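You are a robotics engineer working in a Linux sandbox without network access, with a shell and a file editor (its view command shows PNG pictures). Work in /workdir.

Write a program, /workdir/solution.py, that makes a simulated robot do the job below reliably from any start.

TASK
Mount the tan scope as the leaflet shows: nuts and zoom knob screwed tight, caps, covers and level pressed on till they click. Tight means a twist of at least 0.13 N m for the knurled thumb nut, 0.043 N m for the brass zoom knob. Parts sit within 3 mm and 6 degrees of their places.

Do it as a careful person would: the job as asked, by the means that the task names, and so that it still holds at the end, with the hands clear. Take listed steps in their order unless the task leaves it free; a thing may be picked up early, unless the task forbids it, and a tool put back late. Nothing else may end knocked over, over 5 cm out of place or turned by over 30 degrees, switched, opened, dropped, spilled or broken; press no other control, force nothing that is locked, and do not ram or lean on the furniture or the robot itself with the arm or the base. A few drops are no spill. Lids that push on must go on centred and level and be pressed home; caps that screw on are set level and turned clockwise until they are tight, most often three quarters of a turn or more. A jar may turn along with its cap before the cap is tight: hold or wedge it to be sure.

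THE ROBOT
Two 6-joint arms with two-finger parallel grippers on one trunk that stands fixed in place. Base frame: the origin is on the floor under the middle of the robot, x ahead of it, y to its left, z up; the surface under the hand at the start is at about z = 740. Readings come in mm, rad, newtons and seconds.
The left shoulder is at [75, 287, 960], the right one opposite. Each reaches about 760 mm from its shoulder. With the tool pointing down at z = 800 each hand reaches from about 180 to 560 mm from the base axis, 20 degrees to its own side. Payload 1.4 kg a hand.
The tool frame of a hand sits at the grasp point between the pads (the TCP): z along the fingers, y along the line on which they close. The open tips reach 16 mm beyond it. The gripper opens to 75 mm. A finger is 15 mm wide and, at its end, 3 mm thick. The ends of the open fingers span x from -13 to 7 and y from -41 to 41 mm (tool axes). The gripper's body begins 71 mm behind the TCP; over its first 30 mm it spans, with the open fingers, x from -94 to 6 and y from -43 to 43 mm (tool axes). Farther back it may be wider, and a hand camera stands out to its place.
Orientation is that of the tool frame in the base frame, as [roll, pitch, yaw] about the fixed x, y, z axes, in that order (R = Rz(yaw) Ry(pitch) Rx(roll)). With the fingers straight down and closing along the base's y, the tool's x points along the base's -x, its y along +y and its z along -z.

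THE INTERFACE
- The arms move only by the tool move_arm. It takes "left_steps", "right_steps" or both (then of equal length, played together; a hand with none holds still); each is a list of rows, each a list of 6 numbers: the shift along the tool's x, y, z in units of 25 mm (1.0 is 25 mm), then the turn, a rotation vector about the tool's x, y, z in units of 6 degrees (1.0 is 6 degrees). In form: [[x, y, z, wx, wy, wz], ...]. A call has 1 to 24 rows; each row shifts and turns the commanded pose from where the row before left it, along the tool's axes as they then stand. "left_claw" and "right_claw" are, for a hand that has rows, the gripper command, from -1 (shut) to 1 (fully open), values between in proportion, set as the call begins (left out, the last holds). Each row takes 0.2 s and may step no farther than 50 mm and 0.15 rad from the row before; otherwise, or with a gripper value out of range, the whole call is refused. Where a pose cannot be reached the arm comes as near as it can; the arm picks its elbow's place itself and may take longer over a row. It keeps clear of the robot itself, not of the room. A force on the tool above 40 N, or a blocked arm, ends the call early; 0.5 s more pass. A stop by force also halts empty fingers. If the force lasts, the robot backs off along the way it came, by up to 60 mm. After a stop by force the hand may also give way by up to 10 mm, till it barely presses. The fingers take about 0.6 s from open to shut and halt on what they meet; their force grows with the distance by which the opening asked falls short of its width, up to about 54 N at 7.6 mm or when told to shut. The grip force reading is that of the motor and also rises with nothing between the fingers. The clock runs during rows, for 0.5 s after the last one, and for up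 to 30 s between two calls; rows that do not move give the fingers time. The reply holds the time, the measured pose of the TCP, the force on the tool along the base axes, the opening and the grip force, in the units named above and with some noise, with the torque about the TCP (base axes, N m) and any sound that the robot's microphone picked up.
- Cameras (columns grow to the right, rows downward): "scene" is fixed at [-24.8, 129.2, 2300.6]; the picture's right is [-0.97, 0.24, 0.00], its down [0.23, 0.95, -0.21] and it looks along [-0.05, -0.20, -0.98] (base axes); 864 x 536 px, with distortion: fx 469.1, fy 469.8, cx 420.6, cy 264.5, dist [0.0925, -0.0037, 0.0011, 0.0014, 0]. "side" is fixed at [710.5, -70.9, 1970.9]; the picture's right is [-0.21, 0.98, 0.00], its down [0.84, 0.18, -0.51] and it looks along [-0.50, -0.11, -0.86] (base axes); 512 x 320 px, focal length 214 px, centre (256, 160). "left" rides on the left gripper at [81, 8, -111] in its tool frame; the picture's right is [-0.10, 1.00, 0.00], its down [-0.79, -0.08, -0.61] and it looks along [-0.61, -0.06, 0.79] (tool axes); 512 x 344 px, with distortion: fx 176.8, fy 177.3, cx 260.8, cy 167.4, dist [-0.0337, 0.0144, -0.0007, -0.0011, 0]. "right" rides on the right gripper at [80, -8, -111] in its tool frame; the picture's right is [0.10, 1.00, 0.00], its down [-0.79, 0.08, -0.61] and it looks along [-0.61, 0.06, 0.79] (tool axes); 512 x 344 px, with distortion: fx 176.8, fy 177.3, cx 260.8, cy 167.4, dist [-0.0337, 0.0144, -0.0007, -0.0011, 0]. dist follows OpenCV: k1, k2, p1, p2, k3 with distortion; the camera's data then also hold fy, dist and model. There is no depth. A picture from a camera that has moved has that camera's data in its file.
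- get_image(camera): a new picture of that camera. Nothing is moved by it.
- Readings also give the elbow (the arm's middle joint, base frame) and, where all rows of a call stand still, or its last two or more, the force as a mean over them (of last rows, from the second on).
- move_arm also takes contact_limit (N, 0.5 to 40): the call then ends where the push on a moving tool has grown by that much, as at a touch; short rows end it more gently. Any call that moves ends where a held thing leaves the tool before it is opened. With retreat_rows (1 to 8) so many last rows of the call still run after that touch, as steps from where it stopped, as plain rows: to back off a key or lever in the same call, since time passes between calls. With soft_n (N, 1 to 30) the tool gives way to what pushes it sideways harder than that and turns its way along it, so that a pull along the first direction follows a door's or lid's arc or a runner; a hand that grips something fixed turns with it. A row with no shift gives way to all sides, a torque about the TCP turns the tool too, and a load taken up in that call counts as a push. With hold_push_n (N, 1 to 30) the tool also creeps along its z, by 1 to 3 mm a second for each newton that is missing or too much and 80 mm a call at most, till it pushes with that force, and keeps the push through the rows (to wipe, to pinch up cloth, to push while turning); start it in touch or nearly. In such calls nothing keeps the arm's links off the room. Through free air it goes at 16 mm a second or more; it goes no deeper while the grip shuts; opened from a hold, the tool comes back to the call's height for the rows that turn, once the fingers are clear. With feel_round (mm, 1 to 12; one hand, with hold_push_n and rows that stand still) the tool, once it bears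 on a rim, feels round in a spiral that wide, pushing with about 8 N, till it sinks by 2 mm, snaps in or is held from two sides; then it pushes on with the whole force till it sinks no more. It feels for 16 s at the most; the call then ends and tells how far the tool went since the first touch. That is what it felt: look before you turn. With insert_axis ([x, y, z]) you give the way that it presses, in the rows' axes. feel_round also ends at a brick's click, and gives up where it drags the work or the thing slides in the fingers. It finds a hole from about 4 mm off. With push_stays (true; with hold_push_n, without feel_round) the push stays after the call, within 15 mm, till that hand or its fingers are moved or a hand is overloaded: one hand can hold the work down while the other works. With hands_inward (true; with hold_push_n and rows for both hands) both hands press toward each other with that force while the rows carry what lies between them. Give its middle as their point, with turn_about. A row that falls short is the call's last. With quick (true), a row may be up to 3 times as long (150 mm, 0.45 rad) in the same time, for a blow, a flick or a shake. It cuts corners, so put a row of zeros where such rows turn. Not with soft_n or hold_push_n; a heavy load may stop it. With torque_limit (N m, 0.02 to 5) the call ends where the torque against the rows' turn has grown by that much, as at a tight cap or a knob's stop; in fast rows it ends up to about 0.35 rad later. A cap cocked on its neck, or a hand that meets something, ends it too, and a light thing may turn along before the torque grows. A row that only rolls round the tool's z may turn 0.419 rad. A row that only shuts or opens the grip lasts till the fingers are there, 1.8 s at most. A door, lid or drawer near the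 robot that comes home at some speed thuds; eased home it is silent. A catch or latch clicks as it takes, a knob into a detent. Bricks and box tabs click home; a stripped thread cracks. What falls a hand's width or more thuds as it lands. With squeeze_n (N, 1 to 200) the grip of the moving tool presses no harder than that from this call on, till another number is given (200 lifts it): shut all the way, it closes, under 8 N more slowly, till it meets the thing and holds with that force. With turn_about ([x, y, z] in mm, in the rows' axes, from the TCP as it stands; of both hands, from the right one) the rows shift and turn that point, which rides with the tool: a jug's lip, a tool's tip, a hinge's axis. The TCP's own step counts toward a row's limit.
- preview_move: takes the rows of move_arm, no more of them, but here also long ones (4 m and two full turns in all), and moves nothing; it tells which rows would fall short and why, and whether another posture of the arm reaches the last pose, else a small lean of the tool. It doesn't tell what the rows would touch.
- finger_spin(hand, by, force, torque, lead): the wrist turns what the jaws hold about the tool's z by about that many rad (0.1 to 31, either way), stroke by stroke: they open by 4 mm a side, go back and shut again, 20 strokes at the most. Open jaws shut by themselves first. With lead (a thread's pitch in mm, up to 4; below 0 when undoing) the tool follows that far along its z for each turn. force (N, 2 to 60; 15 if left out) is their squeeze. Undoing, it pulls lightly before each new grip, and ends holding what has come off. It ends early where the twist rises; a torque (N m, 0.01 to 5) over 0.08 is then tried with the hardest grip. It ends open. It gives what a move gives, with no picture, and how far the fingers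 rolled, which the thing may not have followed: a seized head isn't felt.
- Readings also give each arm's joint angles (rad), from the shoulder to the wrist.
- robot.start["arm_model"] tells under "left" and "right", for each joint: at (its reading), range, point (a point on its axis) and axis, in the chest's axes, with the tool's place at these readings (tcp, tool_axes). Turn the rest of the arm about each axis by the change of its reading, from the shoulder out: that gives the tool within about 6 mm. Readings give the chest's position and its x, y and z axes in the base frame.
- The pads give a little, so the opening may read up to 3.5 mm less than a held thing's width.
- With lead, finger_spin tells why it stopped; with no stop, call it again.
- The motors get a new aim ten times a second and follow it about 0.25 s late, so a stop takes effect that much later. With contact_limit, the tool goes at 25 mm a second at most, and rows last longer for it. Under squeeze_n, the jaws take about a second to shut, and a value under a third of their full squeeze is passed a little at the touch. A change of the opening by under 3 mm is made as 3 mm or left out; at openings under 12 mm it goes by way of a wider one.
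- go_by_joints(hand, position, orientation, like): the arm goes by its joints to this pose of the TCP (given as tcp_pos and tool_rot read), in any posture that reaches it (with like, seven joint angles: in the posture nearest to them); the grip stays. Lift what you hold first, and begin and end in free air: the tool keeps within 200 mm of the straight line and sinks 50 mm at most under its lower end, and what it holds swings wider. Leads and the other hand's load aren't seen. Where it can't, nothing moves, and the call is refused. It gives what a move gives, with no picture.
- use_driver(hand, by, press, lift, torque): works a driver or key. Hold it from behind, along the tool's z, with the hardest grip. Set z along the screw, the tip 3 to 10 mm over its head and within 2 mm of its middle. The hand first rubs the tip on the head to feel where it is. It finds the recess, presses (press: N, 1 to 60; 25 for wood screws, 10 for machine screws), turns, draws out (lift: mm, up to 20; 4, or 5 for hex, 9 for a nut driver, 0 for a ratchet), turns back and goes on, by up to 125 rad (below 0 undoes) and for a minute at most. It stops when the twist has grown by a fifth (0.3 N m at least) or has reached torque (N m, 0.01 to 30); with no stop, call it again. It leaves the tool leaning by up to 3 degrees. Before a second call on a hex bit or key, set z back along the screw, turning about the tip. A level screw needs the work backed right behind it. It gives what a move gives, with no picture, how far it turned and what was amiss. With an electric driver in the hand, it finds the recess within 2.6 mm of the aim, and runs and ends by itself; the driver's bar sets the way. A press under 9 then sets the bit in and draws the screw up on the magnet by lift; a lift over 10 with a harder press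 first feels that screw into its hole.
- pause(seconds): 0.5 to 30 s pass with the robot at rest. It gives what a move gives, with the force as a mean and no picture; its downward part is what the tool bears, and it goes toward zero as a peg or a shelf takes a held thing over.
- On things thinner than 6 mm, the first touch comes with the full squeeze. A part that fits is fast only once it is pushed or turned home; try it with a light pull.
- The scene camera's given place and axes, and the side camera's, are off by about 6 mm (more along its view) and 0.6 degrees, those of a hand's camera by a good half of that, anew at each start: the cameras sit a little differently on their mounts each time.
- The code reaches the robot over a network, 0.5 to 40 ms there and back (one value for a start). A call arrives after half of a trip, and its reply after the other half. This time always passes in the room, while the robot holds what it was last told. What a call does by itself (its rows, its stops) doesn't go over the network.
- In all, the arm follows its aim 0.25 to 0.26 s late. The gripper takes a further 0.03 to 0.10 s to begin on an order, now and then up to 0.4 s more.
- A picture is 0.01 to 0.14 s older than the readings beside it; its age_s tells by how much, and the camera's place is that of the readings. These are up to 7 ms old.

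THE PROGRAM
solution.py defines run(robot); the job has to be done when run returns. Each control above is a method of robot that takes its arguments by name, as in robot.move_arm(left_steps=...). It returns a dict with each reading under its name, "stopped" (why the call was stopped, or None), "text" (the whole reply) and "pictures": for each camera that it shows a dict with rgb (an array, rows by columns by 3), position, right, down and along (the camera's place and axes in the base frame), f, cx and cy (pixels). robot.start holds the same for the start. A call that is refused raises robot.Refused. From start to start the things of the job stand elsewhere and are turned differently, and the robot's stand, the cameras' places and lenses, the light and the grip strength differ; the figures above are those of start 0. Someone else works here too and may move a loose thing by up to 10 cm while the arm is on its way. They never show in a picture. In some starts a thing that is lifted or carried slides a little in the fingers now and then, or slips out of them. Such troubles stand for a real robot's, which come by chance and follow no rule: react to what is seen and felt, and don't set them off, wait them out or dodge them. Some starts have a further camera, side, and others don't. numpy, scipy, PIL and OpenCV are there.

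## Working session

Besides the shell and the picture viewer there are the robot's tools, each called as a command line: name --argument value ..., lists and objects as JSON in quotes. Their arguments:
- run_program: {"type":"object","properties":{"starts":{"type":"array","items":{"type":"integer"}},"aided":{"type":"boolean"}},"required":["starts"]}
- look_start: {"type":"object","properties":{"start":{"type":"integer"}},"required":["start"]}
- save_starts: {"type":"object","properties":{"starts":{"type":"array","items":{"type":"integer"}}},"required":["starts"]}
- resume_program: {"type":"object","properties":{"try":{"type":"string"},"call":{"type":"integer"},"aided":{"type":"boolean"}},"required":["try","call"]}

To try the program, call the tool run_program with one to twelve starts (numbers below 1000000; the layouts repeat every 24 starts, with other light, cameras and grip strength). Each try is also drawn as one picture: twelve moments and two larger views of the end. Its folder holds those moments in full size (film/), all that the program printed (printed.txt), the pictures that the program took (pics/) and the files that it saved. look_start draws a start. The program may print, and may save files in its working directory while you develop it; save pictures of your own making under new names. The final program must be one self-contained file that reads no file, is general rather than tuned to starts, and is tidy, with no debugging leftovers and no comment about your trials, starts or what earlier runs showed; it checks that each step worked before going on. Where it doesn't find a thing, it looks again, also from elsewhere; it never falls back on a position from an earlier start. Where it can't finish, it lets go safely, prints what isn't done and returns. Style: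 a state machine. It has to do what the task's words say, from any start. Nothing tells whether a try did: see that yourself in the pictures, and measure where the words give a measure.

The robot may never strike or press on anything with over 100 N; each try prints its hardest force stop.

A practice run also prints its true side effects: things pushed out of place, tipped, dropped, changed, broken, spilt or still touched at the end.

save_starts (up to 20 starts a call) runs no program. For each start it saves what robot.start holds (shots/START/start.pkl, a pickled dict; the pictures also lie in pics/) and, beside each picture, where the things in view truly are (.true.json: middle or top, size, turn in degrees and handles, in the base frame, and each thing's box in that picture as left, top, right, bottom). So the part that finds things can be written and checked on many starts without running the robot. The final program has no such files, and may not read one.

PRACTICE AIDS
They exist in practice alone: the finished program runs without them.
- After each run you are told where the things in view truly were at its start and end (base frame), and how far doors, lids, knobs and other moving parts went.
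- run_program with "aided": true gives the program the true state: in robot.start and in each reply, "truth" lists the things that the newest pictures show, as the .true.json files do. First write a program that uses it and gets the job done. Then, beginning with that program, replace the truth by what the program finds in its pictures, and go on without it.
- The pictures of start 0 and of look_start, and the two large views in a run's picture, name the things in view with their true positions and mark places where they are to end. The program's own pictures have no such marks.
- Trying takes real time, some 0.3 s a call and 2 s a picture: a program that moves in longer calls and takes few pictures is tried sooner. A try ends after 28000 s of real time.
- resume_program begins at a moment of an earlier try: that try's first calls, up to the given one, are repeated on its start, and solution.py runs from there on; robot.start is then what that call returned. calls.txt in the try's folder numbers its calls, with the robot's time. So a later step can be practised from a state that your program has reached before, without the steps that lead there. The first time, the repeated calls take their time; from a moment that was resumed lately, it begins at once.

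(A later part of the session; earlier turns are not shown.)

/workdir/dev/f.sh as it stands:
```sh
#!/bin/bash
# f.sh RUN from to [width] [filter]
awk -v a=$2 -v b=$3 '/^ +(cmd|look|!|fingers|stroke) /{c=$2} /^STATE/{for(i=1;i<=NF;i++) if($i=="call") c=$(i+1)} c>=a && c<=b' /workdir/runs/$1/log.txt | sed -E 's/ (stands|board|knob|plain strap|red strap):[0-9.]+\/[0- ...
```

run_program --starts '[12,13,14,15,16,17,18,19,20,21,22,23]' --aided true

```text
start 12: the program ran to its end; ended at 1681 s after 1206 calls; force stops 0; side effects: none; picture: runs/027_start12/film.png
truly, at the start (base frame, mm): tan scope middle [540.0, 235.0, 789.0], turned -90.0 degrees; plain ring strap middle [411.0, -136.0, 762.0], turned -178.0 degrees; ring strap with red seat middle [386.0, -308.0, 765.0], turned 88.0 degrees; knurled thumb nut middle [292.0, -41.0, 762.0], turned 82.0 degrees; knurled thumb nut middle [295.0, -340.0, 762.0], turned 20.0 degrees; knurled thumb nut middle [462.0, -255.0, 762.0], turned 69.0 degrees; knurled thumb nut middle [455.0, -139.0, 762.0], turned 74.0 degrees; red spirit level middle [557.0, -83.0, 761.0], turned -37.0 degrees; brass zoom knob middle [410.0, -350.0, 776.0], turned -90.0 degrees; large turret cap middle [448.0, 322.0, 762.0], turned -87.0 degrees; small turret cap middle [360.0, 301.0, 766.0], turned -90.0 degrees; big lens cover middle [356.0, -144.0, 781.0], turned 0.0 degrees; small lens cover middle [371.0, 384.0, 775.0], turned 0.0 degrees; scope mount jig middle [430.0, 20.0, 789.0], turned -90.0 degrees; green work board middle [430.0, 20.0, 761.0], turned -90.0 degrees
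truly, at the end (base frame, mm): tan scope middle [430.0, 22.0, 815.0], turned -90.0 degrees; plain ring strap middle [430.0, 73.0, 821.0], turned -90.0 degrees; ring strap with red seat middle [430.0, -31.0, 824.0], turned 90.0 degrees; knurled thumb nut middle [401.0, 73.0, 832.0], turned -164.0 degrees; knurled thumb nut middle [459.0, 73.0, 832.0], turned 163.0 degrees; knurled thumb nut middle [401.0, -31.0, 832.0], turned 152.0 degrees; knurled thumb nut middle [459.0, -31.0, 832.0], turned 126.0 degrees; red spirit level middle [430.0, -31.0, 842.0], turned -90.0 degrees; brass zoom knob middle [430.0, 114.0, 852.0], turned 28.0 degrees; large turret cap middle [430.0, 22.0, 841.0], turned -160.0 degrees; small turret cap middle [401.0, 22.0, 811.0], turned -90.0 degrees; big lens cover middle [431.0, -138.0, 811.0], turned 0.0 degrees; small lens cover middle [430.0, 182.0, 811.0], turned 0.0 degrees; brass rod guide middle [565.0, 545.0, 767.0], turned -90.0 degrees; patch tin middle [565.0, 640.0, 767.0], turned -90.0 degrees
Trouble: no free way for the right hand
Trouble: the red strap slipped out

start 13: the program ran to its end; ended at 530 s after 164 calls; force stops 0; side effects: none; picture: runs/027_start13/film.png
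truly, at the start (base frame, mm): tan scope middle [540.0, 285.0, 789.0], turned -90.0 degrees; plain ring strap middle [301.0, -28.0, 762.0], turned -59.0 degrees; ring strap with red seat middle [451.0, -252.0, 765.0], turned -95.0 degrees; knurled thumb nut middle [316.0, -286.0, 762.0], turned 91.0 degrees; knurled thumb nut middle [341.0, -241.0, 762.0], turned 41.0 degrees; knurled thumb nut middle [581.0, -171.0, 762.0], turned 14.0 degrees; knurled thumb nut middle [579.0, -76.0, 762.0], turned -10.0 degrees; red spirit level middle [533.0, 26.0, 761.0], turned -78.0 degrees; brass zoom knob middle [410.0, -300.0, 776.0], turned -90.0 degrees; large turret cap middle [413.0, 491.0, 762.0], turned 36.0 degrees; small turret cap middle [360.0, 351.0, 766.0], turned -90.0 degrees; big lens cover middle [356.0, -94.0, 781.0], turned 0.0 degrees; small lens cover middle [371.0, 434.0, 775.0], turned 0.0 degrees; scope mount jig middle [430.0, 70.0, 789.0], turned -90.0 degrees; green work board middle [430.0, 70.0, 761.0], turned -90.0 degrees
truly, at the end (base frame, mm): tan scope middle [641.0, 234.0, 767.0], turned -97.0 degrees; plain ring strap middle [301.0, -28.0, 762.0], turned -59.0 degrees; ring strap with red seat middle [451.0, -252.0, 765.0], turned -95.0 degrees; knurled thumb nut middle [316.0, -286.0, 762.0], turned 91.0 degrees; knurled thumb nut middle [341.0, -241.0, 762.0], turned 41.0 degrees; knurled thumb nut middle [581.0, -171.0, 762.0], turned 14.0 degrees; knurled thumb nut middle [579.0, -76.0, 762.0], turned -10.0 degrees; red spirit level middle [533.0, 26.0, 761.0], turned -78.0 degrees; brass zoom knob middle [410.0, -300.0, 776.0], turned -90.0 degrees; large turret cap middle [413.0, 491.0, 762.0], turned 36.0 degrees; small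 turret cap middle [360.0, 351.0, 766.0], turned -90.0 degrees; big lens cover middle [356.0, -94.0, 781.0], turned 0.0 degrees; small lens cover middle [371.0, 434.0, 775.0], turned 0.0 degrees; brass rod guide middle [565.0, 595.0, 767.0], turned -90.0 degrees; patch tin middle [565.0, 690.0, 767.0], turned -90.0 degrees
Trouble: the left arm was stopped on its way
Trouble: no way to take the scope to its place
Trouble: no way to take the scope to its place
Trouble: no way to take the scope to its place
Trouble: no way to take the scope to its place
Trouble: no way to take the scope to its place
Trouble: no way to take the scope to its place
Trouble: no way to take the scope to its place
Trouble: no way to take the scope to its place
Trouble: no way to take the scope to its place
Not done: scope
Not done: red strap
Not done: plain strap
Not done: far right nut
Not done: far left nut
Not done: near right nut
Not done: near left nut
Not done: zoom knob
Not done: large cap
Not done: small cap
Not done: big cover
Not done: small cover
Not done: level

start 14: the program ran to its end; ended at 360 s after 438 calls; force stops 0; side effects: none; picture: runs/027_start14/film.png
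truly, at the start (base frame, mm): tan scope middle [490.0, 85.0, 789.0], turned -90.0 degrees; plain ring strap middle [508.0, -302.0, 762.0], turned 77.0 degrees; ring strap with red seat middle [228.0, -445.0, 765.0], turned -22.0 degrees; knurled thumb nut middle [459.0, -573.0, 750.0], turned -178.0 degrees; knurled thumb nut middle [493.0, -233.0, 762.0], turned 56.0 degrees; knurled thumb nut middle [553.0, -59.0, 750.0], turned 35.0 degrees; knurled thumb nut middle [227.0, -110.0, 762.0], turned -46.0 degrees; red spirit level middle [521.0, -472.0, 761.0], turned -64.0 degrees; brass zoom knob middle [360.0, -500.0, 776.0], turned -90.0 degrees; large turret cap middle [233.0, -6.0, 762.0], turned 66.0 degrees; small turret cap middle [310.0, 151.0, 766.0], turned -90.0 degrees; big lens cover middle [306.0, -294.0, 781.0], turned 0.0 degrees; small lens cover middle [321.0, 234.0, 775.0], turned 0.0 degrees; scope mount jig middle [380.0, -130.0, 789.0], turned -90.0 degrees; green work board middle [380.0, -130.0, 761.0], turned -90.0 degrees; scope leaflet middle [697.0, -108.0, 873.0], turned -88.0 degrees
truly, at the end (base frame, mm): tan scope middle [380.0, -129.0, 815.0], turned -90.0 degrees; plain ring strap middle [508.0, -302.0, 762.0], turned 77.0 degrees; ring strap with red seat middle [210.0, -438.0, 755.0], turned -154.0 degrees; knurled thumb nut middle [459.0, -573.0, 750.0], turned -178.0 degrees; knurled thumb nut middle [493.0, -233.0, 762.0], turned 56.0 degrees; knurled thumb nut middle [553.0, -59.0, 750.0], turned 35.0 degrees; knurled thumb nut middle [227.0, -110.0, 762.0], turned -46.0 degrees; red spirit level middle [521.0, -472.0, 761.0], turned -64.0 degrees; brass zoom knob middle [360.0, -500.0, 776.0], turned -90.0 degrees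; large turret cap middle [233.0, -6.0, 762.0], turned 66.0 degrees; small turret cap middle [310.0, 151.0, 766.0], turned -90.0 degrees; big lens cover middle [306.0, -294.0, 781.0], turned 0.0 degrees; small lens cover middle [321.0, 234.0, 775.0], turned 0.0 degrees; patch tin middle [515.0, 490.0, 767.0], turned -90.0 degrees; brass rod guide middle [515.0, 395.0, 767.0], turned -90.0 degrees; scope mount jig middle [380.0, -130.0, 789.0], turned -90.0 degrees
Trouble: the red strap slipped out
Trouble: the red strap can't be brought over its place
Trouble: the red strap can't be brought over its place
Trouble: the red strap can't be brought over its place
Trouble: the red strap can't be brought over its place
Trouble: the red strap can't be brought over its place
Trouble: the red strap can't be brought over its place
Trouble: the red strap can't be brought over its place
Trouble: the red strap can't be brought over its place
Trouble: the red strap can't be brought over its place
Trouble: the red strap can't be brought over its place
Trouble: the red strap can't be brought over its place
Trouble: the red strap can't be brought over its place
Not done: red strap
Not done: plain strap
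Not done: far right nut
Not done: far left nut
Not done: near right nut
Not done: near left nut
Not done: zoom knob
Not done: large cap
Not done: small cap
Not done: big cover
Not done: small cover
Not done: level

start 15: the program ran to its end; ended at 4946 s after 4484 calls; force stops 0; side effects: none; picture: runs/027_start15/film.png
truly, at the start (base frame, mm): tan scope middle [540.0, 85.0, 789.0], turned -90.0 degrees; plain ring strap middle [347.0, -570.0, 750.0], turned 89.0 degrees; ring strap with red seat middle [257.0, -204.0, 753.0], turned 173.0 degrees; knurled thumb nut middle [566.0, -538.0, 762.0], turned -14.0 degrees; knurled thumb nut middle [478.0, -535.0, 762.0], turned 38.0 degrees; knurled thumb nut middle [292.0, -293.0, 762.0], turned -8.0 degrees; knurled thumb nut middle [602.0, -302.0, 750.0], turned 28.0 degrees; red spirit level middle [603.0, -227.0, 748.0], turned 116.0 degrees; brass zoom knob middle [410.0, -500.0, 776.0], turned -90.0 degrees; large turret cap middle [251.0, -115.0, 757.0], turned 87.0 degrees; small turret cap middle [360.0, 151.0, 766.0], turned -90.0 degrees; big lens cover middle [356.0, -294.0, 781.0], turned 0.0 degrees; small lens cover middle [371.0, 234.0, 775.0], turned 0.0 degrees; scope mount jig middle [430.0, -130.0, 789.0], turned -90.0 degrees; green work board middle [430.0, -130.0, 761.0], turned -90.0 degrees
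truly, at the end (base frame, mm): tan scope middle [430.0, -130.0, 815.0], turned -88.0 degrees; plain ring strap middle [429.0, -79.0, 821.0], turned -88.0 degrees; ring strap with red seat middle [432.0, -183.0, 824.0], turned 92.0 degrees; knurled thumb nut middle [403.0, -183.0, 832.0], turned 101.0 degrees; knurled thumb nut middle [458.0, -78.0, 832.0], turned 103.0 degrees; knurled thumb nut middle [461.0, -182.0, 832.0], turned 143.0 degrees; knurled thumb nut middle [400.0, -79.0, 832.0], turned 52.0 degrees; red spirit level middle [603.0, -227.0, 748.0], turned 116.0 degrees; brass zoom knob middle [427.0, -38.0, 852.0], turned 42.0 degrees; large turret cap middle [346.0, 62.0, 769.0], turned -46.0 degrees; small turret cap middle [362.0, 151.0, 766.0], turned -90.0 degrees; big lens cover middle [357.0, -294.0, 781.0], turned 0.0 degrees; small lens cover middle [372.0, 234.0, 775.0], turned 2.0 degrees; patch tin middle [565.0, 490.0, 767.0], turned -90.0 degrees; brass rod guide middle [565.0, 395.0, 767.0], turned -90.0 degrees; scope mount jig middle [430.0, -131.0, 789.0], turned -88.0 degrees
Trouble: the nut slipped out
Trouble: the large cap doesn't go on
Trouble: the large cap doesn't go on
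Trouble: the large cap doesn't go on
Trouble: the large cap doesn't go on
Trouble: the large cap doesn't go on
Trouble: the large cap doesn't go on
Trouble: the large cap doesn't go on
Trouble: no way to take the large cap to its place
Trouble: no way to take the large cap to its place
Trouble: no way to take the large cap to its place
Not done: large cap
Not done: small cap
Not done: big cover
Not done: small cover
Not done: level

start 16: the program ran to its end; ended at 3010 s after 2565 calls; force stops 0; side effects: none; picture: runs/027_start16/film.png
truly, at the start (base frame, mm): tan scope middle [540.0, 135.0, 789.0], turned -90.0 degrees; plain ring strap middle [563.0, -195.0, 762.0], turned 34.0 degrees; ring strap with red seat middle [537.0, -97.0, 765.0], turned -78.0 degrees; knurled thumb nut middle [311.0, 12.0, 762.0], turned 11.0 degrees; knurled thumb nut middle [308.0, -405.0, 762.0], turned 17.0 degrees; knurled thumb nut middle [460.0, -389.0, 762.0], turned -27.0 degrees; knurled thumb nut middle [348.0, -197.0, 762.0], turned 105.0 degrees; red spirit level middle [518.0, -313.0, 761.0], turned 120.0 degrees; brass zoom knob middle [410.0, -450.0, 776.0], turned -90.0 degrees; large turret cap middle [425.0, 190.0, 762.0], turned 9.0 degrees; small turret cap middle [360.0, 201.0, 766.0], turned -90.0 degrees; big lens cover middle [356.0, -244.0, 781.0], turned 0.0 degrees; small lens cover middle [371.0, 284.0, 775.0], turned 0.0 degrees; scope mount jig middle [430.0, -80.0, 789.0], turned -90.0 degrees; green work board middle [430.0, -80.0, 761.0], turned -90.0 degrees
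truly, at the end (base frame, mm): tan scope middle [438.0, -84.0, 815.0], turned -90.0 degrees; plain ring strap middle [438.0, -29.0, 821.0], turned -90.0 degrees; ring strap with red seat middle [438.0, -133.0, 824.0], turned -90.0 degrees; knurled thumb nut middle [467.0, -29.0, 832.0], turned 149.0 degrees; knurled thumb nut middle [467.0, -133.0, 832.0], turned 131.0 degrees; knurled thumb nut middle [409.0, -133.0, 832.0], turned 161.0 degrees; knurled thumb nut middle [409.0, -29.0, 832.0], turned 130.0 degrees; red spirit level middle [438.0, -133.0, 842.0], turned 89.0 degrees; brass zoom knob middle [437.0, 8.0, 852.0], turned -41.0 degrees; large turret cap middle [438.0, -84.0, 841.0], turned 7.0 degrees; small turret cap middle [409.0, -84.0, 811.0], turned -90.0 degrees; big lens cover middle [438.0, -244.0, 811.0], turned 0.0 degrees; small lens cover middle [438.0, 76.0, 811.0], turned 0.0 degrees; brass rod guide middle [565.0, 445.0, 767.0], turned -90.0 degrees; patch tin middle [565.0, 540.0, 767.0], turned -90.0 degrees
Trouble: the big cover doesn't go on
Trouble: the big cover doesn't go on
Trouble: the big cover doesn't go on

start 17: the program ran to its end; ended at 1779 s after 1303 calls; force stops 0; side effects: none; picture: runs/027_start17/film.png
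truly, at the start (base frame, mm): tan scope middle [590.0, 185.0, 789.0], turned -90.0 degrees; plain ring strap middle [591.0, -434.0, 762.0], turned -88.0 degrees; ring strap with red seat middle [365.0, -427.0, 765.0], turned 145.0 degrees; knurled thumb nut middle [359.0, -91.0, 762.0], turned 20.0 degrees; knurled thumb nut middle [364.0, -326.0, 762.0], turned 60.0 degrees; knurled thumb nut middle [491.0, -211.0, 762.0], turned 95.0 degrees; knurled thumb nut middle [371.0, -265.0, 762.0], turned 88.0 degrees; red spirit level middle [534.0, -293.0, 761.0], turned -60.0 degrees; brass zoom knob middle [460.0, -400.0, 776.0], turned -90.0 degrees; large turret cap middle [514.0, 121.0, 762.0], turned -161.0 degrees; small turret cap middle [410.0, 251.0, 766.0], turned -90.0 degrees; big lens cover middle [406.0, -194.0, 781.0], turned 0.0 degrees; small lens cover middle [421.0, 334.0, 775.0], turned 0.0 degrees; scope mount jig middle [480.0, -30.0, 789.0], turned -90.0 degrees; green work board middle [480.0, -30.0, 761.0], turned -90.0 degrees
truly, at the end (base frame, mm): tan scope middle [479.0, -29.0, 815.0], turned -89.0 degrees; plain ring strap middle [478.0, 22.0, 821.0], turned -89.0 degrees; ring strap with red seat middle [480.0, -83.0, 824.0], turned -89.0 degrees; knurled thumb nut middle [509.0, -82.0, 832.0], turned 175.0 degrees; knurled thumb nut middle [507.0, 22.0, 832.0], turned 123.0 degrees; knurled thumb nut middle [449.0, 22.0, 832.0], turned -179.0 degrees; knurled thumb nut middle [451.0, -82.0, 832.0], turned -104.0 degrees; red spirit level middle [480.0, -83.0, 842.0], turned -90.0 degrees; brass zoom knob middle [478.0, 63.0, 852.0], turned -41.0 degrees; large turret cap middle [479.0, -29.0, 841.0], turned -154.0 degrees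; small turret cap middle [450.0, -30.0, 811.0], turned -90.0 degrees; big lens cover middle [481.0, -190.0, 811.0], turned 1.0 degrees; small lens cover middle [477.0, 131.0, 811.0], turned 1.0 degrees; brass rod guide middle [615.0, 495.0, 767.0], turned -90.0 degrees
Trouble: the fingers missed the small cap

start 18: the program ran to its end; ended at 1653 s after 1164 calls; force stops 0; side effects: none; picture: runs/027_start18/film.png
truly, at the start (base frame, mm): tan scope middle [540.0, 135.0, 789.0], turned -90.0 degrees; plain ring strap middle [560.0, -288.0, 762.0], turned 59.0 degrees; ring strap with red seat middle [611.0, -150.0, 750.0], turned -177.0 degrees; knurled thumb nut middle [471.0, -434.0, 762.0], turned 18.0 degrees; knurled thumb nut middle [296.0, -369.0, 762.0], turned -23.0 degrees; knurled thumb nut middle [346.0, -133.0, 762.0], turned -16.0 degrees; knurled thumb nut middle [516.0, -395.0, 762.0], turned 60.0 degrees; red spirit level middle [420.0, -289.0, 761.0], turned -112.0 degrees; brass zoom knob middle [410.0, -450.0, 776.0], turned -90.0 degrees; large turret cap middle [309.0, 221.0, 762.0], turned -62.0 degrees; small turret cap middle [360.0, 201.0, 766.0], turned -90.0 degrees; big lens cover middle [356.0, -244.0, 781.0], turned 0.0 degrees; small lens cover middle [371.0, 284.0, 775.0], turned 0.0 degrees; scope mount jig middle [430.0, -80.0, 789.0], turned -90.0 degrees; green work board middle [430.0, -80.0, 761.0], turned -90.0 degrees; scope leaflet middle [748.0, -166.0, 873.0], turned -100.0 degrees
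truly, at the end (base frame, mm): tan scope middle [430.0, -80.0, 815.0], turned -90.0 degrees; plain ring strap middle [430.0, -28.0, 821.0], turned 90.0 degrees; ring strap with red seat middle [430.0, -133.0, 824.0], turned 90.0 degrees; knurled thumb nut middle [459.0, -132.0, 832.0], turned 18.0 degrees; knurled thumb nut middle [459.0, -28.0, 832.0], turned 166.0 degrees; knurled thumb nut middle [401.0, -132.0, 832.0], turned -171.0 degrees; knurled thumb nut middle [401.0, -28.0, 832.0], turned 106.0 degrees; red spirit level middle [430.0, -133.0, 842.0], turned 89.0 degrees; brass zoom knob middle [429.0, 12.0, 852.0], turned -30.0 degrees; large turret cap middle [430.0, -80.0, 841.0], turned -110.0 degrees; small turret cap middle [401.0, -80.0, 811.0], turned -90.0 degrees; big lens cover middle [430.0, -240.0, 811.0], turned 0.0 degrees; small lens cover middle [430.0, 80.0, 811.0], turned 0.0 degrees; brass rod guide middle [565.0, 445.0, 767.0], turned -90.0 degrees; patch tin middle [565.0, 540.0, 767.0], turned -90.0 degrees

start 19: the program ran to its end; ended at 1710 s after 1228 calls; force stops 0; side effects: none; picture: runs/027_start19/film.png
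truly, at the start (base frame, mm): tan scope middle [540.0, 235.0, 789.0], turned -90.0 degrees; plain ring strap middle [398.0, -249.0, 762.0], turned -97.0 degrees; ring strap with red seat middle [517.0, -309.0, 765.0], turned -107.0 degrees; knurled thumb nut middle [651.0, -193.0, 750.0], turned 167.0 degrees; knurled thumb nut middle [274.0, 16.0, 762.0], turned 127.0 degrees; knurled thumb nut middle [398.0, -389.0, 762.0], turned 63.0 degrees; knurled thumb nut middle [497.0, -143.0, 762.0], turned -63.0 degrees; red spirit level middle [571.0, -363.0, 761.0], turned 178.0 degrees; brass zoom knob middle [410.0, -350.0, 776.0], turned -90.0 degrees; large turret cap middle [299.0, 353.0, 762.0], turned 156.0 degrees; small turret cap middle [360.0, 301.0, 766.0], turned -90.0 degrees; big lens cover middle [356.0, -144.0, 781.0], turned 0.0 degrees; small lens cover middle [371.0, 384.0, 775.0], turned 0.0 degrees; scope mount jig middle [430.0, 20.0, 789.0], turned -90.0 degrees; green work board middle [430.0, 20.0, 761.0], turned -90.0 degrees
truly, at the end (base frame, mm): tan scope middle [429.0, 20.0, 815.0], turned -90.0 degrees; plain ring strap middle [429.0, 72.0, 821.0], turned -90.0 degrees; ring strap with red seat middle [429.0, -31.0, 824.0], turned -90.0 degrees; knurled thumb nut middle [400.0, 72.0, 832.0], turned 128.0 degrees; knurled thumb nut middle [458.0, 72.0, 832.0], turned 50.0 degrees; knurled thumb nut middle [400.0, -32.0, 832.0], turned 125.0 degrees; knurled thumb nut middle [458.0, -32.0, 832.0], turned 147.0 degrees; red spirit level middle [429.0, -31.0, 842.0], turned 90.0 degrees; brass zoom knob middle [429.0, 112.0, 852.0], turned -40.0 degrees; large turret cap middle [429.0, 20.0, 841.0], turned -83.0 degrees; small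 turret cap middle [400.0, 20.0, 811.0], turned -90.0 degrees; big lens cover middle [429.0, -140.0, 811.0], turned 0.0 degrees; small lens cover middle [429.0, 180.0, 811.0], turned 0.0 degrees; brass rod guide middle [565.0, 545.0, 767.0], turned -90.0 degrees; patch tin middle [565.0, 640.0, 767.0], turned -90.0 degrees
Trouble: no free way for the right hand
Trouble: no free way for the right hand

start 20: the program ran to its end; ended at 4511 s after 4244 calls; force stops 0; side effects: none; picture: runs/027_start20/film.png
truly, at the start (base frame, mm): tan scope middle [540.0, 185.0, 789.0], turned -90.0 degrees; plain ring strap middle [539.0, 4.0, 762.0], turned 94.0 degrees; ring strap with red seat middle [486.0, -313.0, 765.0], turned -16.0 degrees; knurled thumb nut middle [357.0, -367.0, 762.0], turned 64.0 degrees; knurled thumb nut middle [541.0, -155.0, 762.0], turned 71.0 degrees; knurled thumb nut middle [292.0, -264.0, 762.0], turned -32.0 degrees; knurled thumb nut middle [583.0, -246.0, 762.0], turned 56.0 degrees; red spirit level middle [464.0, -379.0, 761.0], turned 98.0 degrees; brass zoom knob middle [410.0, -400.0, 776.0], turned -90.0 degrees; large turret cap middle [357.0, 424.0, 757.0], turned 167.0 degrees; small turret cap middle [360.0, 251.0, 766.0], turned -90.0 degrees; big lens cover middle [356.0, -194.0, 781.0], turned 0.0 degrees; small lens cover middle [371.0, 334.0, 775.0], turned 0.0 degrees; scope mount jig middle [430.0, -30.0, 789.0], turned -90.0 degrees; green work board middle [430.0, -30.0, 761.0], turned -90.0 degrees; brass rod guide middle [565.0, 495.0, 767.0], turned -90.0 degrees
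truly, at the end (base frame, mm): tan scope middle [430.0, -29.0, 815.0], turned -90.0 degrees; plain ring strap middle [430.0, 22.0, 821.0], turned 91.0 degrees; ring strap with red seat middle [431.0, -83.0, 824.0], turned 91.0 degrees; knurled thumb nut middle [459.0, 22.0, 832.0], turned 148.0 degrees; knurled thumb nut middle [401.0, 22.0, 832.0], turned -163.0 degrees; knurled thumb nut middle [460.0, -82.0, 832.0], turned 132.0 degrees; knurled thumb nut middle [402.0, -82.0, 832.0], turned 131.0 degrees; red spirit level middle [465.0, -379.0, 761.0], turned 98.0 degrees; brass zoom knob middle [429.0, 63.0, 852.0], turned 51.0 degrees; large turret cap middle [505.0, -255.0, 762.0], turned -180.0 degrees; small turret cap middle [361.0, 251.0, 766.0], turned -90.0 degrees; big lens cover middle [356.0, -194.0, 781.0], turned 0.0 degrees; small lens cover middle [371.0, 334.0, 775.0], turned 2.0 degrees; brass rod guide middle [565.0, 495.0, 767.0], turned -90.0 degrees; patch tin middle [565.0, 590.0, 767.0], turned -90.0 degrees
Trouble: the large cap can't be brought over its place
Trouble: the large cap doesn't go on
Trouble: the large cap doesn't go on
Trouble: the large cap doesn't go on
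Trouble: the large cap doesn't go on
Trouble: the large cap doesn't go on
Trouble: the large cap doesn't go on
Trouble: no way to take the large cap to its place
Trouble: no way to take the large cap to its place
Trouble: no way to take the large cap to its place
Not done: large cap
Not done: small cap
Not done: big cover
Not done: small cover
Not done: level

start 21: the program ran to its end; ended at 1778 s after 1340 calls; force stops 0; side effects: none; picture: runs/027_start21/film.png
truly, at the start (base frame, mm): tan scope middle [590.0, 235.0, 789.0], turned -90.0 degrees; plain ring strap middle [348.0, -253.0, 762.0], turned 117.0 degrees; ring strap with red seat middle [590.0, -293.0, 765.0], turned 81.0 degrees; knurled thumb nut middle [455.0, -312.0, 762.0], turned 41.0 degrees; knurled thumb nut middle [416.0, -364.0, 762.0], turned 67.0 degrees; knurled thumb nut middle [606.0, -395.0, 762.0], turned 91.0 degrees; knurled thumb nut middle [379.0, -76.0, 762.0], turned 41.0 degrees; red spirit level middle [360.0, -202.0, 761.0], turned 113.0 degrees; brass zoom knob middle [460.0, -350.0, 776.0], turned -90.0 degrees; large turret cap middle [478.0, 331.0, 762.0], turned -105.0 degrees; small turret cap middle [410.0, 301.0, 766.0], turned -90.0 degrees; big lens cover middle [406.0, -144.0, 781.0], turned 0.0 degrees; small lens cover middle [421.0, 384.0, 775.0], turned 0.0 degrees; scope mount jig middle [480.0, 20.0, 789.0], turned -90.0 degrees; green work board middle [480.0, 20.0, 761.0], turned -90.0 degrees
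truly, at the end (base frame, mm): tan scope middle [480.0, 22.0, 815.0], turned -90.0 degrees; plain ring strap middle [480.0, 72.0, 821.0], turned 90.0 degrees; ring strap with red seat middle [480.0, -31.0, 824.0], turned 90.0 degrees; knurled thumb nut middle [509.0, -31.0, 832.0], turned 141.0 degrees; knurled thumb nut middle [451.0, -32.0, 832.0], turned 134.0 degrees; knurled thumb nut middle [451.0, 72.0, 832.0], turned 148.0 degrees; knurled thumb nut middle [509.0, 73.0, 832.0], turned 104.0 degrees; red spirit level middle [480.0, -31.0, 842.0], turned 91.0 degrees; brass zoom knob middle [479.0, 114.0, 852.0], turned 14.0 degrees; large turret cap middle [480.0, 22.0, 841.0], turned 67.0 degrees; small turret cap middle [451.0, 22.0, 811.0], turned -89.0 degrees; big lens cover middle [481.0, -138.0, 811.0], turned 0.0 degrees; small lens cover middle [479.0, 182.0, 811.0], turned 0.0 degrees; brass rod guide middle [615.0, 545.0, 767.0], turned -90.0 degrees
Trouble: the fingers missed the small cap

start 22: the program ran to its end; ended at 4959 s after 4196 calls; force stops 0; side effects: none; picture: runs/027_start22/film.png
truly, at the start (base frame, mm): tan scope middle [540.0, 285.0, 789.0], turned -90.0 degrees; plain ring strap middle [554.0, -27.0, 762.0], turned -165.0 degrees; ring strap with red seat middle [579.0, -237.0, 762.0], turned -111.0 degrees; knurled thumb nut middle [289.0, -189.0, 762.0], turned -63.0 degrees; knurled thumb nut middle [577.0, -309.0, 762.0], turned 39.0 degrees; knurled thumb nut middle [357.0, -5.0, 762.0], turned 68.0 degrees; knurled thumb nut middle [564.0, -93.0, 762.0], turned 0.0 degrees; red spirit level middle [462.0, -145.0, 761.0], turned 170.0 degrees; brass zoom knob middle [410.0, -300.0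, 776.0], turned -90.0 degrees; large turret cap middle [598.0, 235.0, 757.0], turned 96.0 degrees; small turret cap middle [360.0, 351.0, 766.0], turned -90.0 degrees; big lens cover middle [356.0, -94.0, 781.0], turned 0.0 degrees; small lens cover middle [371.0, 434.0, 775.0], turned 0.0 degrees; scope mount jig middle [430.0, 70.0, 789.0], turned -90.0 degrees; green work board middle [430.0, 70.0, 761.0], turned -90.0 degrees
truly, at the end (base frame, mm): tan scope middle [471.0, 92.0, 815.0], turned -101.0 degrees; plain ring strap middle [479.0, 130.0, 821.0], turned -101.0 degrees; ring strap with red seat middle [459.0, 28.0, 824.0], turned -100.0 degrees; knurled thumb nut middle [507.0, 125.0, 832.0], turned 154.0 degrees; knurled thumb nut middle [450.0, 135.0, 832.0], turned 148.0 degrees; knurled thumb nut middle [431.0, 33.0, 832.0], turned 148.0 degrees; knurled thumb nut middle [488.0, 23.0, 832.0], turned -172.0 degrees; red spirit level middle [473.0, -142.0, 761.0], turned 170.0 degrees; brass zoom knob middle [488.0, 183.0, 852.0], turned 27.0 degrees; large turret cap middle [471.0, 92.0, 841.0], turned 90.0 degrees; small turret cap middle [443.0, 97.0, 811.0], turned -101.0 degrees; big lens cover middle [442.0, -65.0, 811.0], turned -11.0 degrees; small lens cover middle [364.0, 178.0, 776.0], turned -16.0 degrees; brass rod guide middle [565.0, 595.0, 767.0], turned -90.0 degrees; patch tin middle [565.0, 690.0, 767.0], turned -90.0 degrees
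Trouble: no free way for the right hand
Trouble: the small cap doesn't go on
Trouble: the left arm was stopped on its way
Trouble: the small cover doesn't go on
Trouble: the small cover doesn't go on
Trouble: the small cover doesn't go on
Trouble: the small cover can't be brought over its place
Trouble: the small cover doesn't go on
Trouble: the small cover can't be brought over its place
Trouble: the small cover doesn't go on
Trouble: no way to take the small cover to its place
Trouble: no way to take the small cover to its place
Not done: small cover
Not done: level

start 23: the program ran to its end; ended at 1541 s after 1055 calls; force stops 0; side effects: none; picture: runs/027_start23/film.png
truly, at the start (base frame, mm): tan scope middle [540.0, 135.0, 789.0], turned -90.0 degrees; plain ring strap middle [526.0, -73.0, 762.0], turned -83.0 degrees; ring strap with red seat middle [497.0, -395.0, 765.0], turned -80.0 degrees; knurled thumb nut middle [543.0, -490.0, 762.0], turned -34.0 degrees; knurled thumb nut middle [541.0, -168.0, 762.0], turned -11.0 degrees; knurled thumb nut middle [453.0, -267.0, 762.0], turned -11.0 degrees; knurled thumb nut middle [299.0, -272.0, 762.0], turned -27.0 degrees; red spirit level middle [282.0, -368.0, 761.0], turned -113.0 degrees; brass zoom knob middle [410.0, -450.0, 776.0], turned -90.0 degrees; large turret cap middle [319.0, -93.0, 762.0], turned -101.0 degrees; small turret cap middle [360.0, 201.0, 766.0], turned -90.0 degrees; big lens cover middle [356.0, -244.0, 781.0], turned 0.0 degrees; small lens cover middle [371.0, 284.0, 775.0], turned 0.0 degrees; scope mount jig middle [430.0, -80.0, 789.0], turned -90.0 degrees; green work board middle [430.0, -80.0, 761.0], turned -90.0 degrees
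truly, at the end (base frame, mm): tan scope middle [429.0, -80.0, 815.0], turned -89.0 degrees; plain ring strap middle [428.0, -28.0, 821.0], turned -89.0 degrees; ring strap with red seat middle [430.0, -133.0, 824.0], turned -89.0 degrees; knurled thumb nut middle [457.0, -28.0, 832.0], turned 157.0 degrees; knurled thumb nut middle [401.0, -132.0, 832.0], turned 145.0 degrees; knurled thumb nut middle [399.0, -28.0, 832.0], turned 137.0 degrees; knurled thumb nut middle [459.0, -132.0, 832.0], turned 107.0 degrees; red spirit level middle [430.0, -133.0, 842.0], turned -90.0 degrees; brass zoom knob middle [427.0, 12.0, 852.0], turned 59.0 degrees; large turret cap middle [429.0, -80.0, 841.0], turned 58.0 degrees; small turret cap middle [400.0, -80.0, 811.0], turned -89.0 degrees; big lens cover middle [431.0, -240.0, 811.0], turned 1.0 degrees; small lens cover middle [427.0, 80.0, 811.0], turned 1.0 degrees; brass rod guide middle [565.0, 445.0, 767.0], turned -90.0 degrees; patch tin middle [565.0, 540.0, 767.0], turned -90.0 degrees
```

```bash
cd /workdir; cp -r src bak/src_5; dev/f.sh 027_start13 0 200 200 'STATE|plan|TROUBLE|!|discover|confirm|cmd|fingers' | head -60
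```

```text
STATE find_board scope call 0 t 0 cpu 0
STATE search scope call 0 t 0 cpu 1
 discover 4 True [] 30.3s | 
STATE choose scope call 10 t 14 cpu 32
 plan scope [110. 216. 35.] left Seat cost 1.0 (0.0 0.6 0.4) w 48.4 take z,x [0.01 -0. -1.] [0. 1. -0.] leave [0. -0. -1.] [0. 1. -0.] 3.7s
STATE approach scope call 10 t 14 cpu 35
 confirm scope True True bel [108.4 216.6 38.2] true [110 215 37] y-90 t0 0.2s
STATE grasp scope call 13 t 51 cpu 36
 fingers 17 0 -> 49.8 53.8
STATE carry scope call 19 t 57 cpu 36
 ! 20 left stopped in row 5 (left hand): the held thing left the tool; the commanded pose is now the measured one []
TROUBLE carry the left arm was stopped on its way
STATE recover scope call 20 t 59 cpu 36
 fingers 21 12.0 -> 12.0 0.0
STATE search scope call 23 t 62 cpu 36
 discover 4 False ['scope'] 62.3s | miss scope[110 215]
 discover 3 True [] 7.3s | ['bel [219.5 175.7 9.2] true [211 164 15] y-97 t129']
STATE choose scope call 34 t 108 cpu 107
TROUBLE choose no way to take the scope to its place
STATE recover scope call 34 t 108 cpu 107
 fingers 35 75.0 -> 75.0 0.0
STATE search scope call 37 t 118 cpu 107
 discover 2 True [] 7.3s | ['bel [215.4 168. 14.] true [211 164 15] y-97 t129']
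STATE choose scope call 42 t 127 cpu 115
TROUBLE choose no way to take the scope to its place
STATE recover scope call 42 t 127 cpu 115
 fingers 43 75.0 -> 75.0 0.2
STATE search scope call 45 t 137 cpu 115
 discover 6 True [] 49.3s | ['bel [215. 165.9 14.5] true [211 164 15] y-97 t129']
STATE choose scope call 58 t 158 cpu 166
TROUBLE choose no way to take the scope to its place
STATE recover scope call 58 t 158 cpu 166
 fingers 59 75.0 -> 75.0 0.1
STATE search scope call 61 t 190 cpu 166
 discover 6 True [] 55.0s | ['bel [215.1 166.1 14.6] true [211 164 15] y-97 t129']
STATE choose scope call 75 t 216 cpu 222
TROUBLE choose no way to take the scope to its place
STATE recover scope call 75 t 216 cpu 223
 fingers 76 75.0 -> 75.0 0.0
STATE search scope call 78 t 248 cpu 223
 discover 6 True [] 50.4s | ['bel [214.9 165.5 14.7] true [211 164 15] y-97 t129']
STATE choose scope call 92 t 273 cpu 275
TROUBLE choose no way to take the scope to its place
STATE recover scope call 92 t 273 cpu 275
 fingers 93 75.0 -> 75.0 0.1
STATE search scope call 95 t 305 cpu 275
 discover 6 True [] 49.6s | ['bel [215. 165.4 14.8] true [211 164 15] y-97 t129']
STATE choose scope call 109 t 329 cpu 326
TROUBLE choose no way to take the scope to its place
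STATE recover scope call 109 t 329 cpu 326
 fingers 110 75.0 -> 75.0 0.1
STATE search scope call 112 t 361 cpu 326
 discover 6 True [] 24.0s | ['bel [214.9 165.3 14.9] true [211 164 15] y-97 t129']
STATE choose scope call 126 t 385 cpu 351
TROUBLE choose no way to take the scope to its place
STATE recover scope call 126 t 385 cpu 351
 fingers 127 75.0 -> 75.0 0.1
STATE search scope call 129 t 412 cpu 351
 discover 6 True [] 48.3s | ['bel [215. 165.2 15.] true [211 164 15] y-97 t129']
STATE choose scope call 143 t 437 cpu 401
```

```bash
cd /workdir; dev/f.sh 027_start14 0 160 200 'STATE|plan|TROUBLE|!|discover|confirm|fingers|settle|held' | awk '/red strap call/{f=1} f' | head -70
```

```text
STATE choose red strap call 60 t 93 cpu 46
 plan red strap [-154. -316. 0.] right Seat cost 1.9 (1.0 0.6 0.3) w 21.6 take z,x [-0.24 0.11 -0.96] [-0.88 0.39 0.26] leave [-0.01 -0.26 -0.97] [-0.01 -0.97 0.26] 0.1s
STATE approach red strap call 60 t 93 cpu 46
 confirm red strap True True bel [-153.4 -316.1 13.7] true [-152 -315 13] y-22 t0 0.3s
STATE grasp red strap call 63 t 100 cpu 47
 settle 2.8 in 1 trim [-0.9 -0.3 -0.4|-0.3 -0.1 0.5]
 settle 0.9 in 1 trim [-1.4 -1.1 -1.0|-0.4 -0.1 0.3]
 fingers 68 0 -> 21.6 57.3
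 ! 69 right stopped in row 4 (right hand): the held thing left the tool; the commanded pose is now the measured one []
TROUBLE grasp the red strap slipped out
STATE recover red strap call 69 t 106 cpu 47
 fingers 70 12.0 -> 12.0 0.1
STATE search red strap call 72 t 108 cpu 47
 discover 2 True [] 1.8s | ['bel [-169.8 -305.1 3.3] true [-168 -304 4] y-154 t107']
STATE choose red strap call 76 t 115 cpu 49
 plan red strap [-157. -308. 7.] right Site cost 24.5 (1.6 10.8 2.9) w 6.9 take z,x [-0.28 -0.23 -0.93] [0.19 0.94 -0.29] leave [0.5 -0.01 -0.87] [-0.87 0.01 -0.5] 1.0s
STATE approach red strap call 76 t 115 cpu 50
 confirm red strap True True bel [-170.2 -305.3 3.3] true [-168 -304 4] y-154 t107 0.4s
STATE grasp red strap call 78 t 120 cpu 51
 settle 2.6 in 1 trim [-0.7 -0.2 -1.4|-0.1 0.1 0.1]
 settle 0.2 in 4 trim [0.0 0.1 -0.4|-0.3 0.1 -0.2]
 fingers 86 0 -> 6.5 58.3
 held [0.2 2.7 -2.1|-2.6 2.7 -3.7] bel [-171.6 -304.8 38.8] true [-174 -306 37] y-63 t78
STATE set_aside red strap call 88 t 128 cpu 51
 held [0.1 2.7 -2.0|-2.7 2.6 -3.7] bel [-169.9 -304.4 32.9] true [-171 -305 31] y-161 t105
 settle 6.1 in 4 trim [0.0 0.1 -0.4|-0.3 0.1 -0.2]
 held [0.2 2.6 -2.4|-2.2 2.6 -3.9] bel [-169.8 -304.9 18.7] true [-171 -306 16] y-161 t105
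 settle 6.3 in 4 trim [0.0 0.1 -0.4|-0.3 0.1 -0.2]
 held [0.4 2.5 -2.7|-1.8 2.6 -3.9] bel [-170. -304.5 19.] true [-171 -306 16] y-161 t105
 settle 6.6 in 4 trim [0.0 0.1 -0.4|-0.3 0.1 -0.2]
 held [0.6 2.4 -2.9|-1.5 2.5 -3.9] bel [-170.2 -304.1 19.1] true [-171 -306 16] y-161 t105
 settle 6.7 in 4 trim [0.0 0.1 -0.4|-0.3 0.1 -0.2]
 held [0.7 2.3 -3.1|-1.3 2.5 -4.0] bel [-170.3 -303.8 19.3] true [-171 -306 16] y-161 t105
 settle 7.0 in 5 trim [0.0 0.1 -0.4|-0.3 0.1 -0.2]
TROUBLE set_aside the red strap can't be brought over its place
STATE recover red strap call 115 t 147 cpu 52
STATE set_aside red strap call 117 t 148 cpu 52
 held [0.7 2.2 -3.4|-1.3 2.4 -3.9] bel [-169.9 -304.6 33.7] true [-171 -307 30] y-163 t106
 settle 8.5 in 4 trim [0.9 0.8 -0.3|0.1 -0.1 0.3]
 held [0.8 2.1 -3.6|-1.2 2.2 -3.8] bel [-170.4 -306. 21.5] true [-171 -309 18] y-163 t106
 settle 8.5 in 4 trim [0.9 0.8 -0.3|0.1 -0.1 0.3]
 held [0.8 2.1 -3.7|-1.2 2.1 -3.7] bel [-170.3 -306. 21.5] true [-171 -309 18] y-163 t106
 settle 8.5 in 4 trim [0.9 0.8 -0.3|0.1 -0.1 0.3]
 held [0.9 2.0 -3.9|-1.2 2.1 -3.6] bel [-170.4 -305.9 21.6] true [-171 -309 18] y-163 t106
 settle 8.6 in 4 trim [0.9 0.8 -0.3|0.1 -0.1 0.3]
 held [0.9 1.9 -4.0|-1.1 2.0 -3.5] bel [-170.5 -305.8 21.8] true [-171 -309 18] y-163 t106
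 settle 8.7 in 5 trim [0.9 0.8 -0.3|0.1 -0.1 0.3]
TROUBLE set_aside the red strap can't be brought over its place
STATE recover red strap call 144 t 166 cpu 53
STATE set_aside red strap call 146 t 167 cpu 53
 held [0.9 1.9 -4.0|-1.1 1.9 -3.4] bel [-169.7 -303.9 32.9] true [-170 -307 29] y-162 t106
 settle 11.7 in 4 trim [0.4 0.4 0.3|-0.1 -0.1 0.1]
 held [1.0 1.8 -4.1|-1.1 1.9 -3.3] bel [-169.8 -305. 24.6] true [-170 -308 20] y-161 t106
 settle 11.7 in 4 trim [0.4 0.4 0.3|-0.1 -0.1 0.1]
 held [1.0 1.8 -4.2|-1.0 1.9 -3.3] bel [-169.9 -304.8 24.6] true [-170 -308 20] y-161 t106
 settle 11.7 in 4 trim [0.4 0.4 0.3|-0.1 -0.1 0.1]
```

```bash
cd /workdir; for s in 15 20 22; do echo == $s; grep -E "discover|large cap" runs/027_start$s/log.txt | grep -E "discover|plan|confirm|ENTER|TROUBLE|judge" | sed -E 's/ +/ /g; s/\[ /[/g' | cut -c1-170 | head -24; done
```

```text
== 15
 discover 4 True [] 35.6s | 
 discover 2 True [] 0.9s | ['bel [135. -409. 10.3] true [134 -407 10] y-14 t90']
 discover 3 False ['nut'] 1.4s | []
 discover 6 True [] 3.1s | ['bel [172.9 -172.3 -0.5] true [172 -172 -2] y28 t90']
 discover 3 True [] 1.6s | ['bel [-102.3 -105.2 10.2] true [-101 -104 10] y-177 t90']
 plan large cap [-180. 15. 5.] left Site cost 8.7 (0.0 1.3 0.9) w 33.8 take z,x [-0.2 -0.08 -0.98] [-0.98 0.05 0.2 ] leave [0.11 0.15 -0.98] [0.21 0.96 0.17] 1.6s
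 judge large cap [-180. 15. 5.] tilt 89 q0.92 s0.21 m601
 confirm large cap False True bel [-180.3 14.7 5.1] true [-179 15 5] y87 t90 0.1s
 discover 3 True [] 1.9s | ['bel [-180.2 14.5 5. ] true [-179 15 5] y87 t90']
 plan large cap [-180. 14. 5.] right Seat cost 8.8 (3.0 3.8 2.0) w 33.8 take z,x [-0.26 0.26 -0.93] [-0.96 -0.02 0.26] leave [0.96 0.05 -0.26] [-0.26 -0.02 -0.97] 0.2s
 ENTER large cap False aim [-0. -0.] h 18.7
 ENTER large cap False aim [-0. 0.] h 18.9
 ENTER large cap False aim [0. 0.] h 18.8
 ENTER large cap False aim [-0.6 0.5] h 19.3
 ENTER large cap False aim [0.1 -1.1] h 17.9
 ENTER large cap False aim [0.8 1.1] h 18.2
 ENTER large cap False aim [-1.6 -0.3] h 18.9
 ENTER large cap False aim [1.5 -1. ] h 19.3
 ENTER large cap False aim [-0.5 1.9] h 18.4
 ENTER large cap False aim [-1. -1.9] h 18.2
TROUBLE insert the large cap doesn't go on
 judge large cap [-104. -46. 17.] tilt 91 q0.87 s0.68 m863*
 judge large cap [-104. -46. 17.] tilt 90 q0.89 s0.66 m856*
 judge large cap [-104. -46. 16.] tilt 92 q0.87 s0.70 m809*
== 20
 discover 4 False ['nut'] 26.0s | BAD large cap at [-73. 462. -2.] d11 tilt 0/90; miss nut[153 -216]
 discover 3 True [] 3.0s | ['']
 discover 3 True [] 2.3s | ['bel [109.5 -23.6 10.2] true [108 -25 10] y106 t0']
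 discover 3 True [] 2.5s | ['bel [153.6 -215.8 11. ] true [153 -216 10] y56 t90']
 plan large cap [-72. 461. -1.] left Seat cost 4.0 (0.6 2.1 1.3) w 33.8 take z,x [0.13 0.49 -0.86] [-0.25 -0.83 -0.5 ] leave [0.31 -0.4 -0.86] [-0.54 0.68 -0.5 ] 0.7s
 judge large cap [-72. 462. 0.] tilt 2 q0.75 s0.29 m658*
 judge large cap [-71. 467. -2.] tilt 0 q0.73 s0.28 m582*
 judge large cap [-73. 464. 0.] tilt 29 q0.76 s0.57 m700*
 judge large cap [-75. 449. 10.] tilt 0 q0.70 s0.34 m787*
 judge large cap [-75. 449. 9.] tilt 18 q0.73 s0.48 m781*
 judge large cap [-75. 454. 5.] tilt 90 q0.77 s0.32 m609*
 judge large cap [-75. 452. 7.] tilt 92 q0.75 s0.34 m584*
 judge large cap [-80. 436. 17.] tilt 90 q0.77 s0.36 m793*
 judge large cap [-80. 437. 17.] tilt 93 q0.77 s0.36 m744*
 judge large cap [-75. 455. 5.] tilt 90 q0.76 s0.35 m629*
 judge large cap [-75. 452. 7.] tilt 87 q0.75 s0.38 m610*
 judge large cap [-81. 436. 17.] tilt 90 q0.77 s0.38 m824*
 judge large cap [-81. 436. 17.] tilt 87 q0.77 s0.39 m766*
 confirm large cap True True bel [-72.4 461.2 -0.7] true [-73 454 5] y167 t90 0.4s
 ENTER large cap False aim [0. 0.] h 23.3
TROUBLE insert the large cap can't be brought over its place
 judge large cap [-72. 461. -1.] tilt 1 q-0.28 s0.00 m-171
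 confirm large cap False True bel [-72.1 461.1 -1.4] true [-57 478 -2] y72 t180 0.1s
 discover 3 False ['large cap'] 1.0s | []
== 22
 discover 4 True [] 47.3s | 
 discover 3 True [] 1.3s | ['bel [58.3 -301. 10.3] true [58 -301 10] y4 t90']
 discover 3 True [] 1.0s | ['bel [127. -358.1 10.5] true [126 -357 10] y39 t90']
 plan large cap [169. 166. 6.] left Seat cost 5.3 (0.0 3.4 1.9) w 33.8 take z,x [0.26 -0.02 -0.96] [-0.96 0.03 -0.26] leave [0.64 0. -0.77] [-0.77 -0. -0.64] 0.2s
 judge large cap [169. 166. 6.] tilt 24 q0.95 s0.41 m801*
 judge large cap [173. 166. -2.] tilt 0 q0.93 s0.30 m747*
 judge large cap [173. 166. 1.] tilt 19 q0.94 s0.42 m699*
 judge large cap [162. 166. 10.] tilt 0 q0.79 s0.18 m734
 judge large cap [165. 167. 9.] tilt 19 q0.92 s0.31 m707*
 judge large cap [173. 166. -2.] tilt 180 q0.93 s0.26 m602*
 judge large cap [173. 166. 2.] tilt 159 q0.94 s0.41 m693*
 judge large cap [162. 166. 10.] tilt 180 q0.79 s0.15 m593
 judge large cap [165. 167. 9.] tilt 159 q0.93 s0.30 m700*
 judge large cap [166. 165. 5.] tilt 90 q0.88 s0.17 m488
 judge large cap [166. 165. 5.] tilt 108 q0.95 s0.26 m628*
 judge large cap [155. 167. 17.] tilt 90 q0.79 s0.11 m518
 judge large cap [155. 167. 17.] tilt 90 q0.79 s0.18 m531
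 confirm large cap True True bel [169.3 166.4 5.6] true [170 165 5] y97 t25 0.4s
 ENTER large cap True aim [-0. 0.] h 0.3
 discover 2 True [] 0.5s | ['bel [121.9 344.3 23.8] true [119 342 24] y6 t90']
 discover 6 True [] 2.6s | ['bel [-76.3 104.9 23.8] true [-77 105 24] y-16 t90']
```

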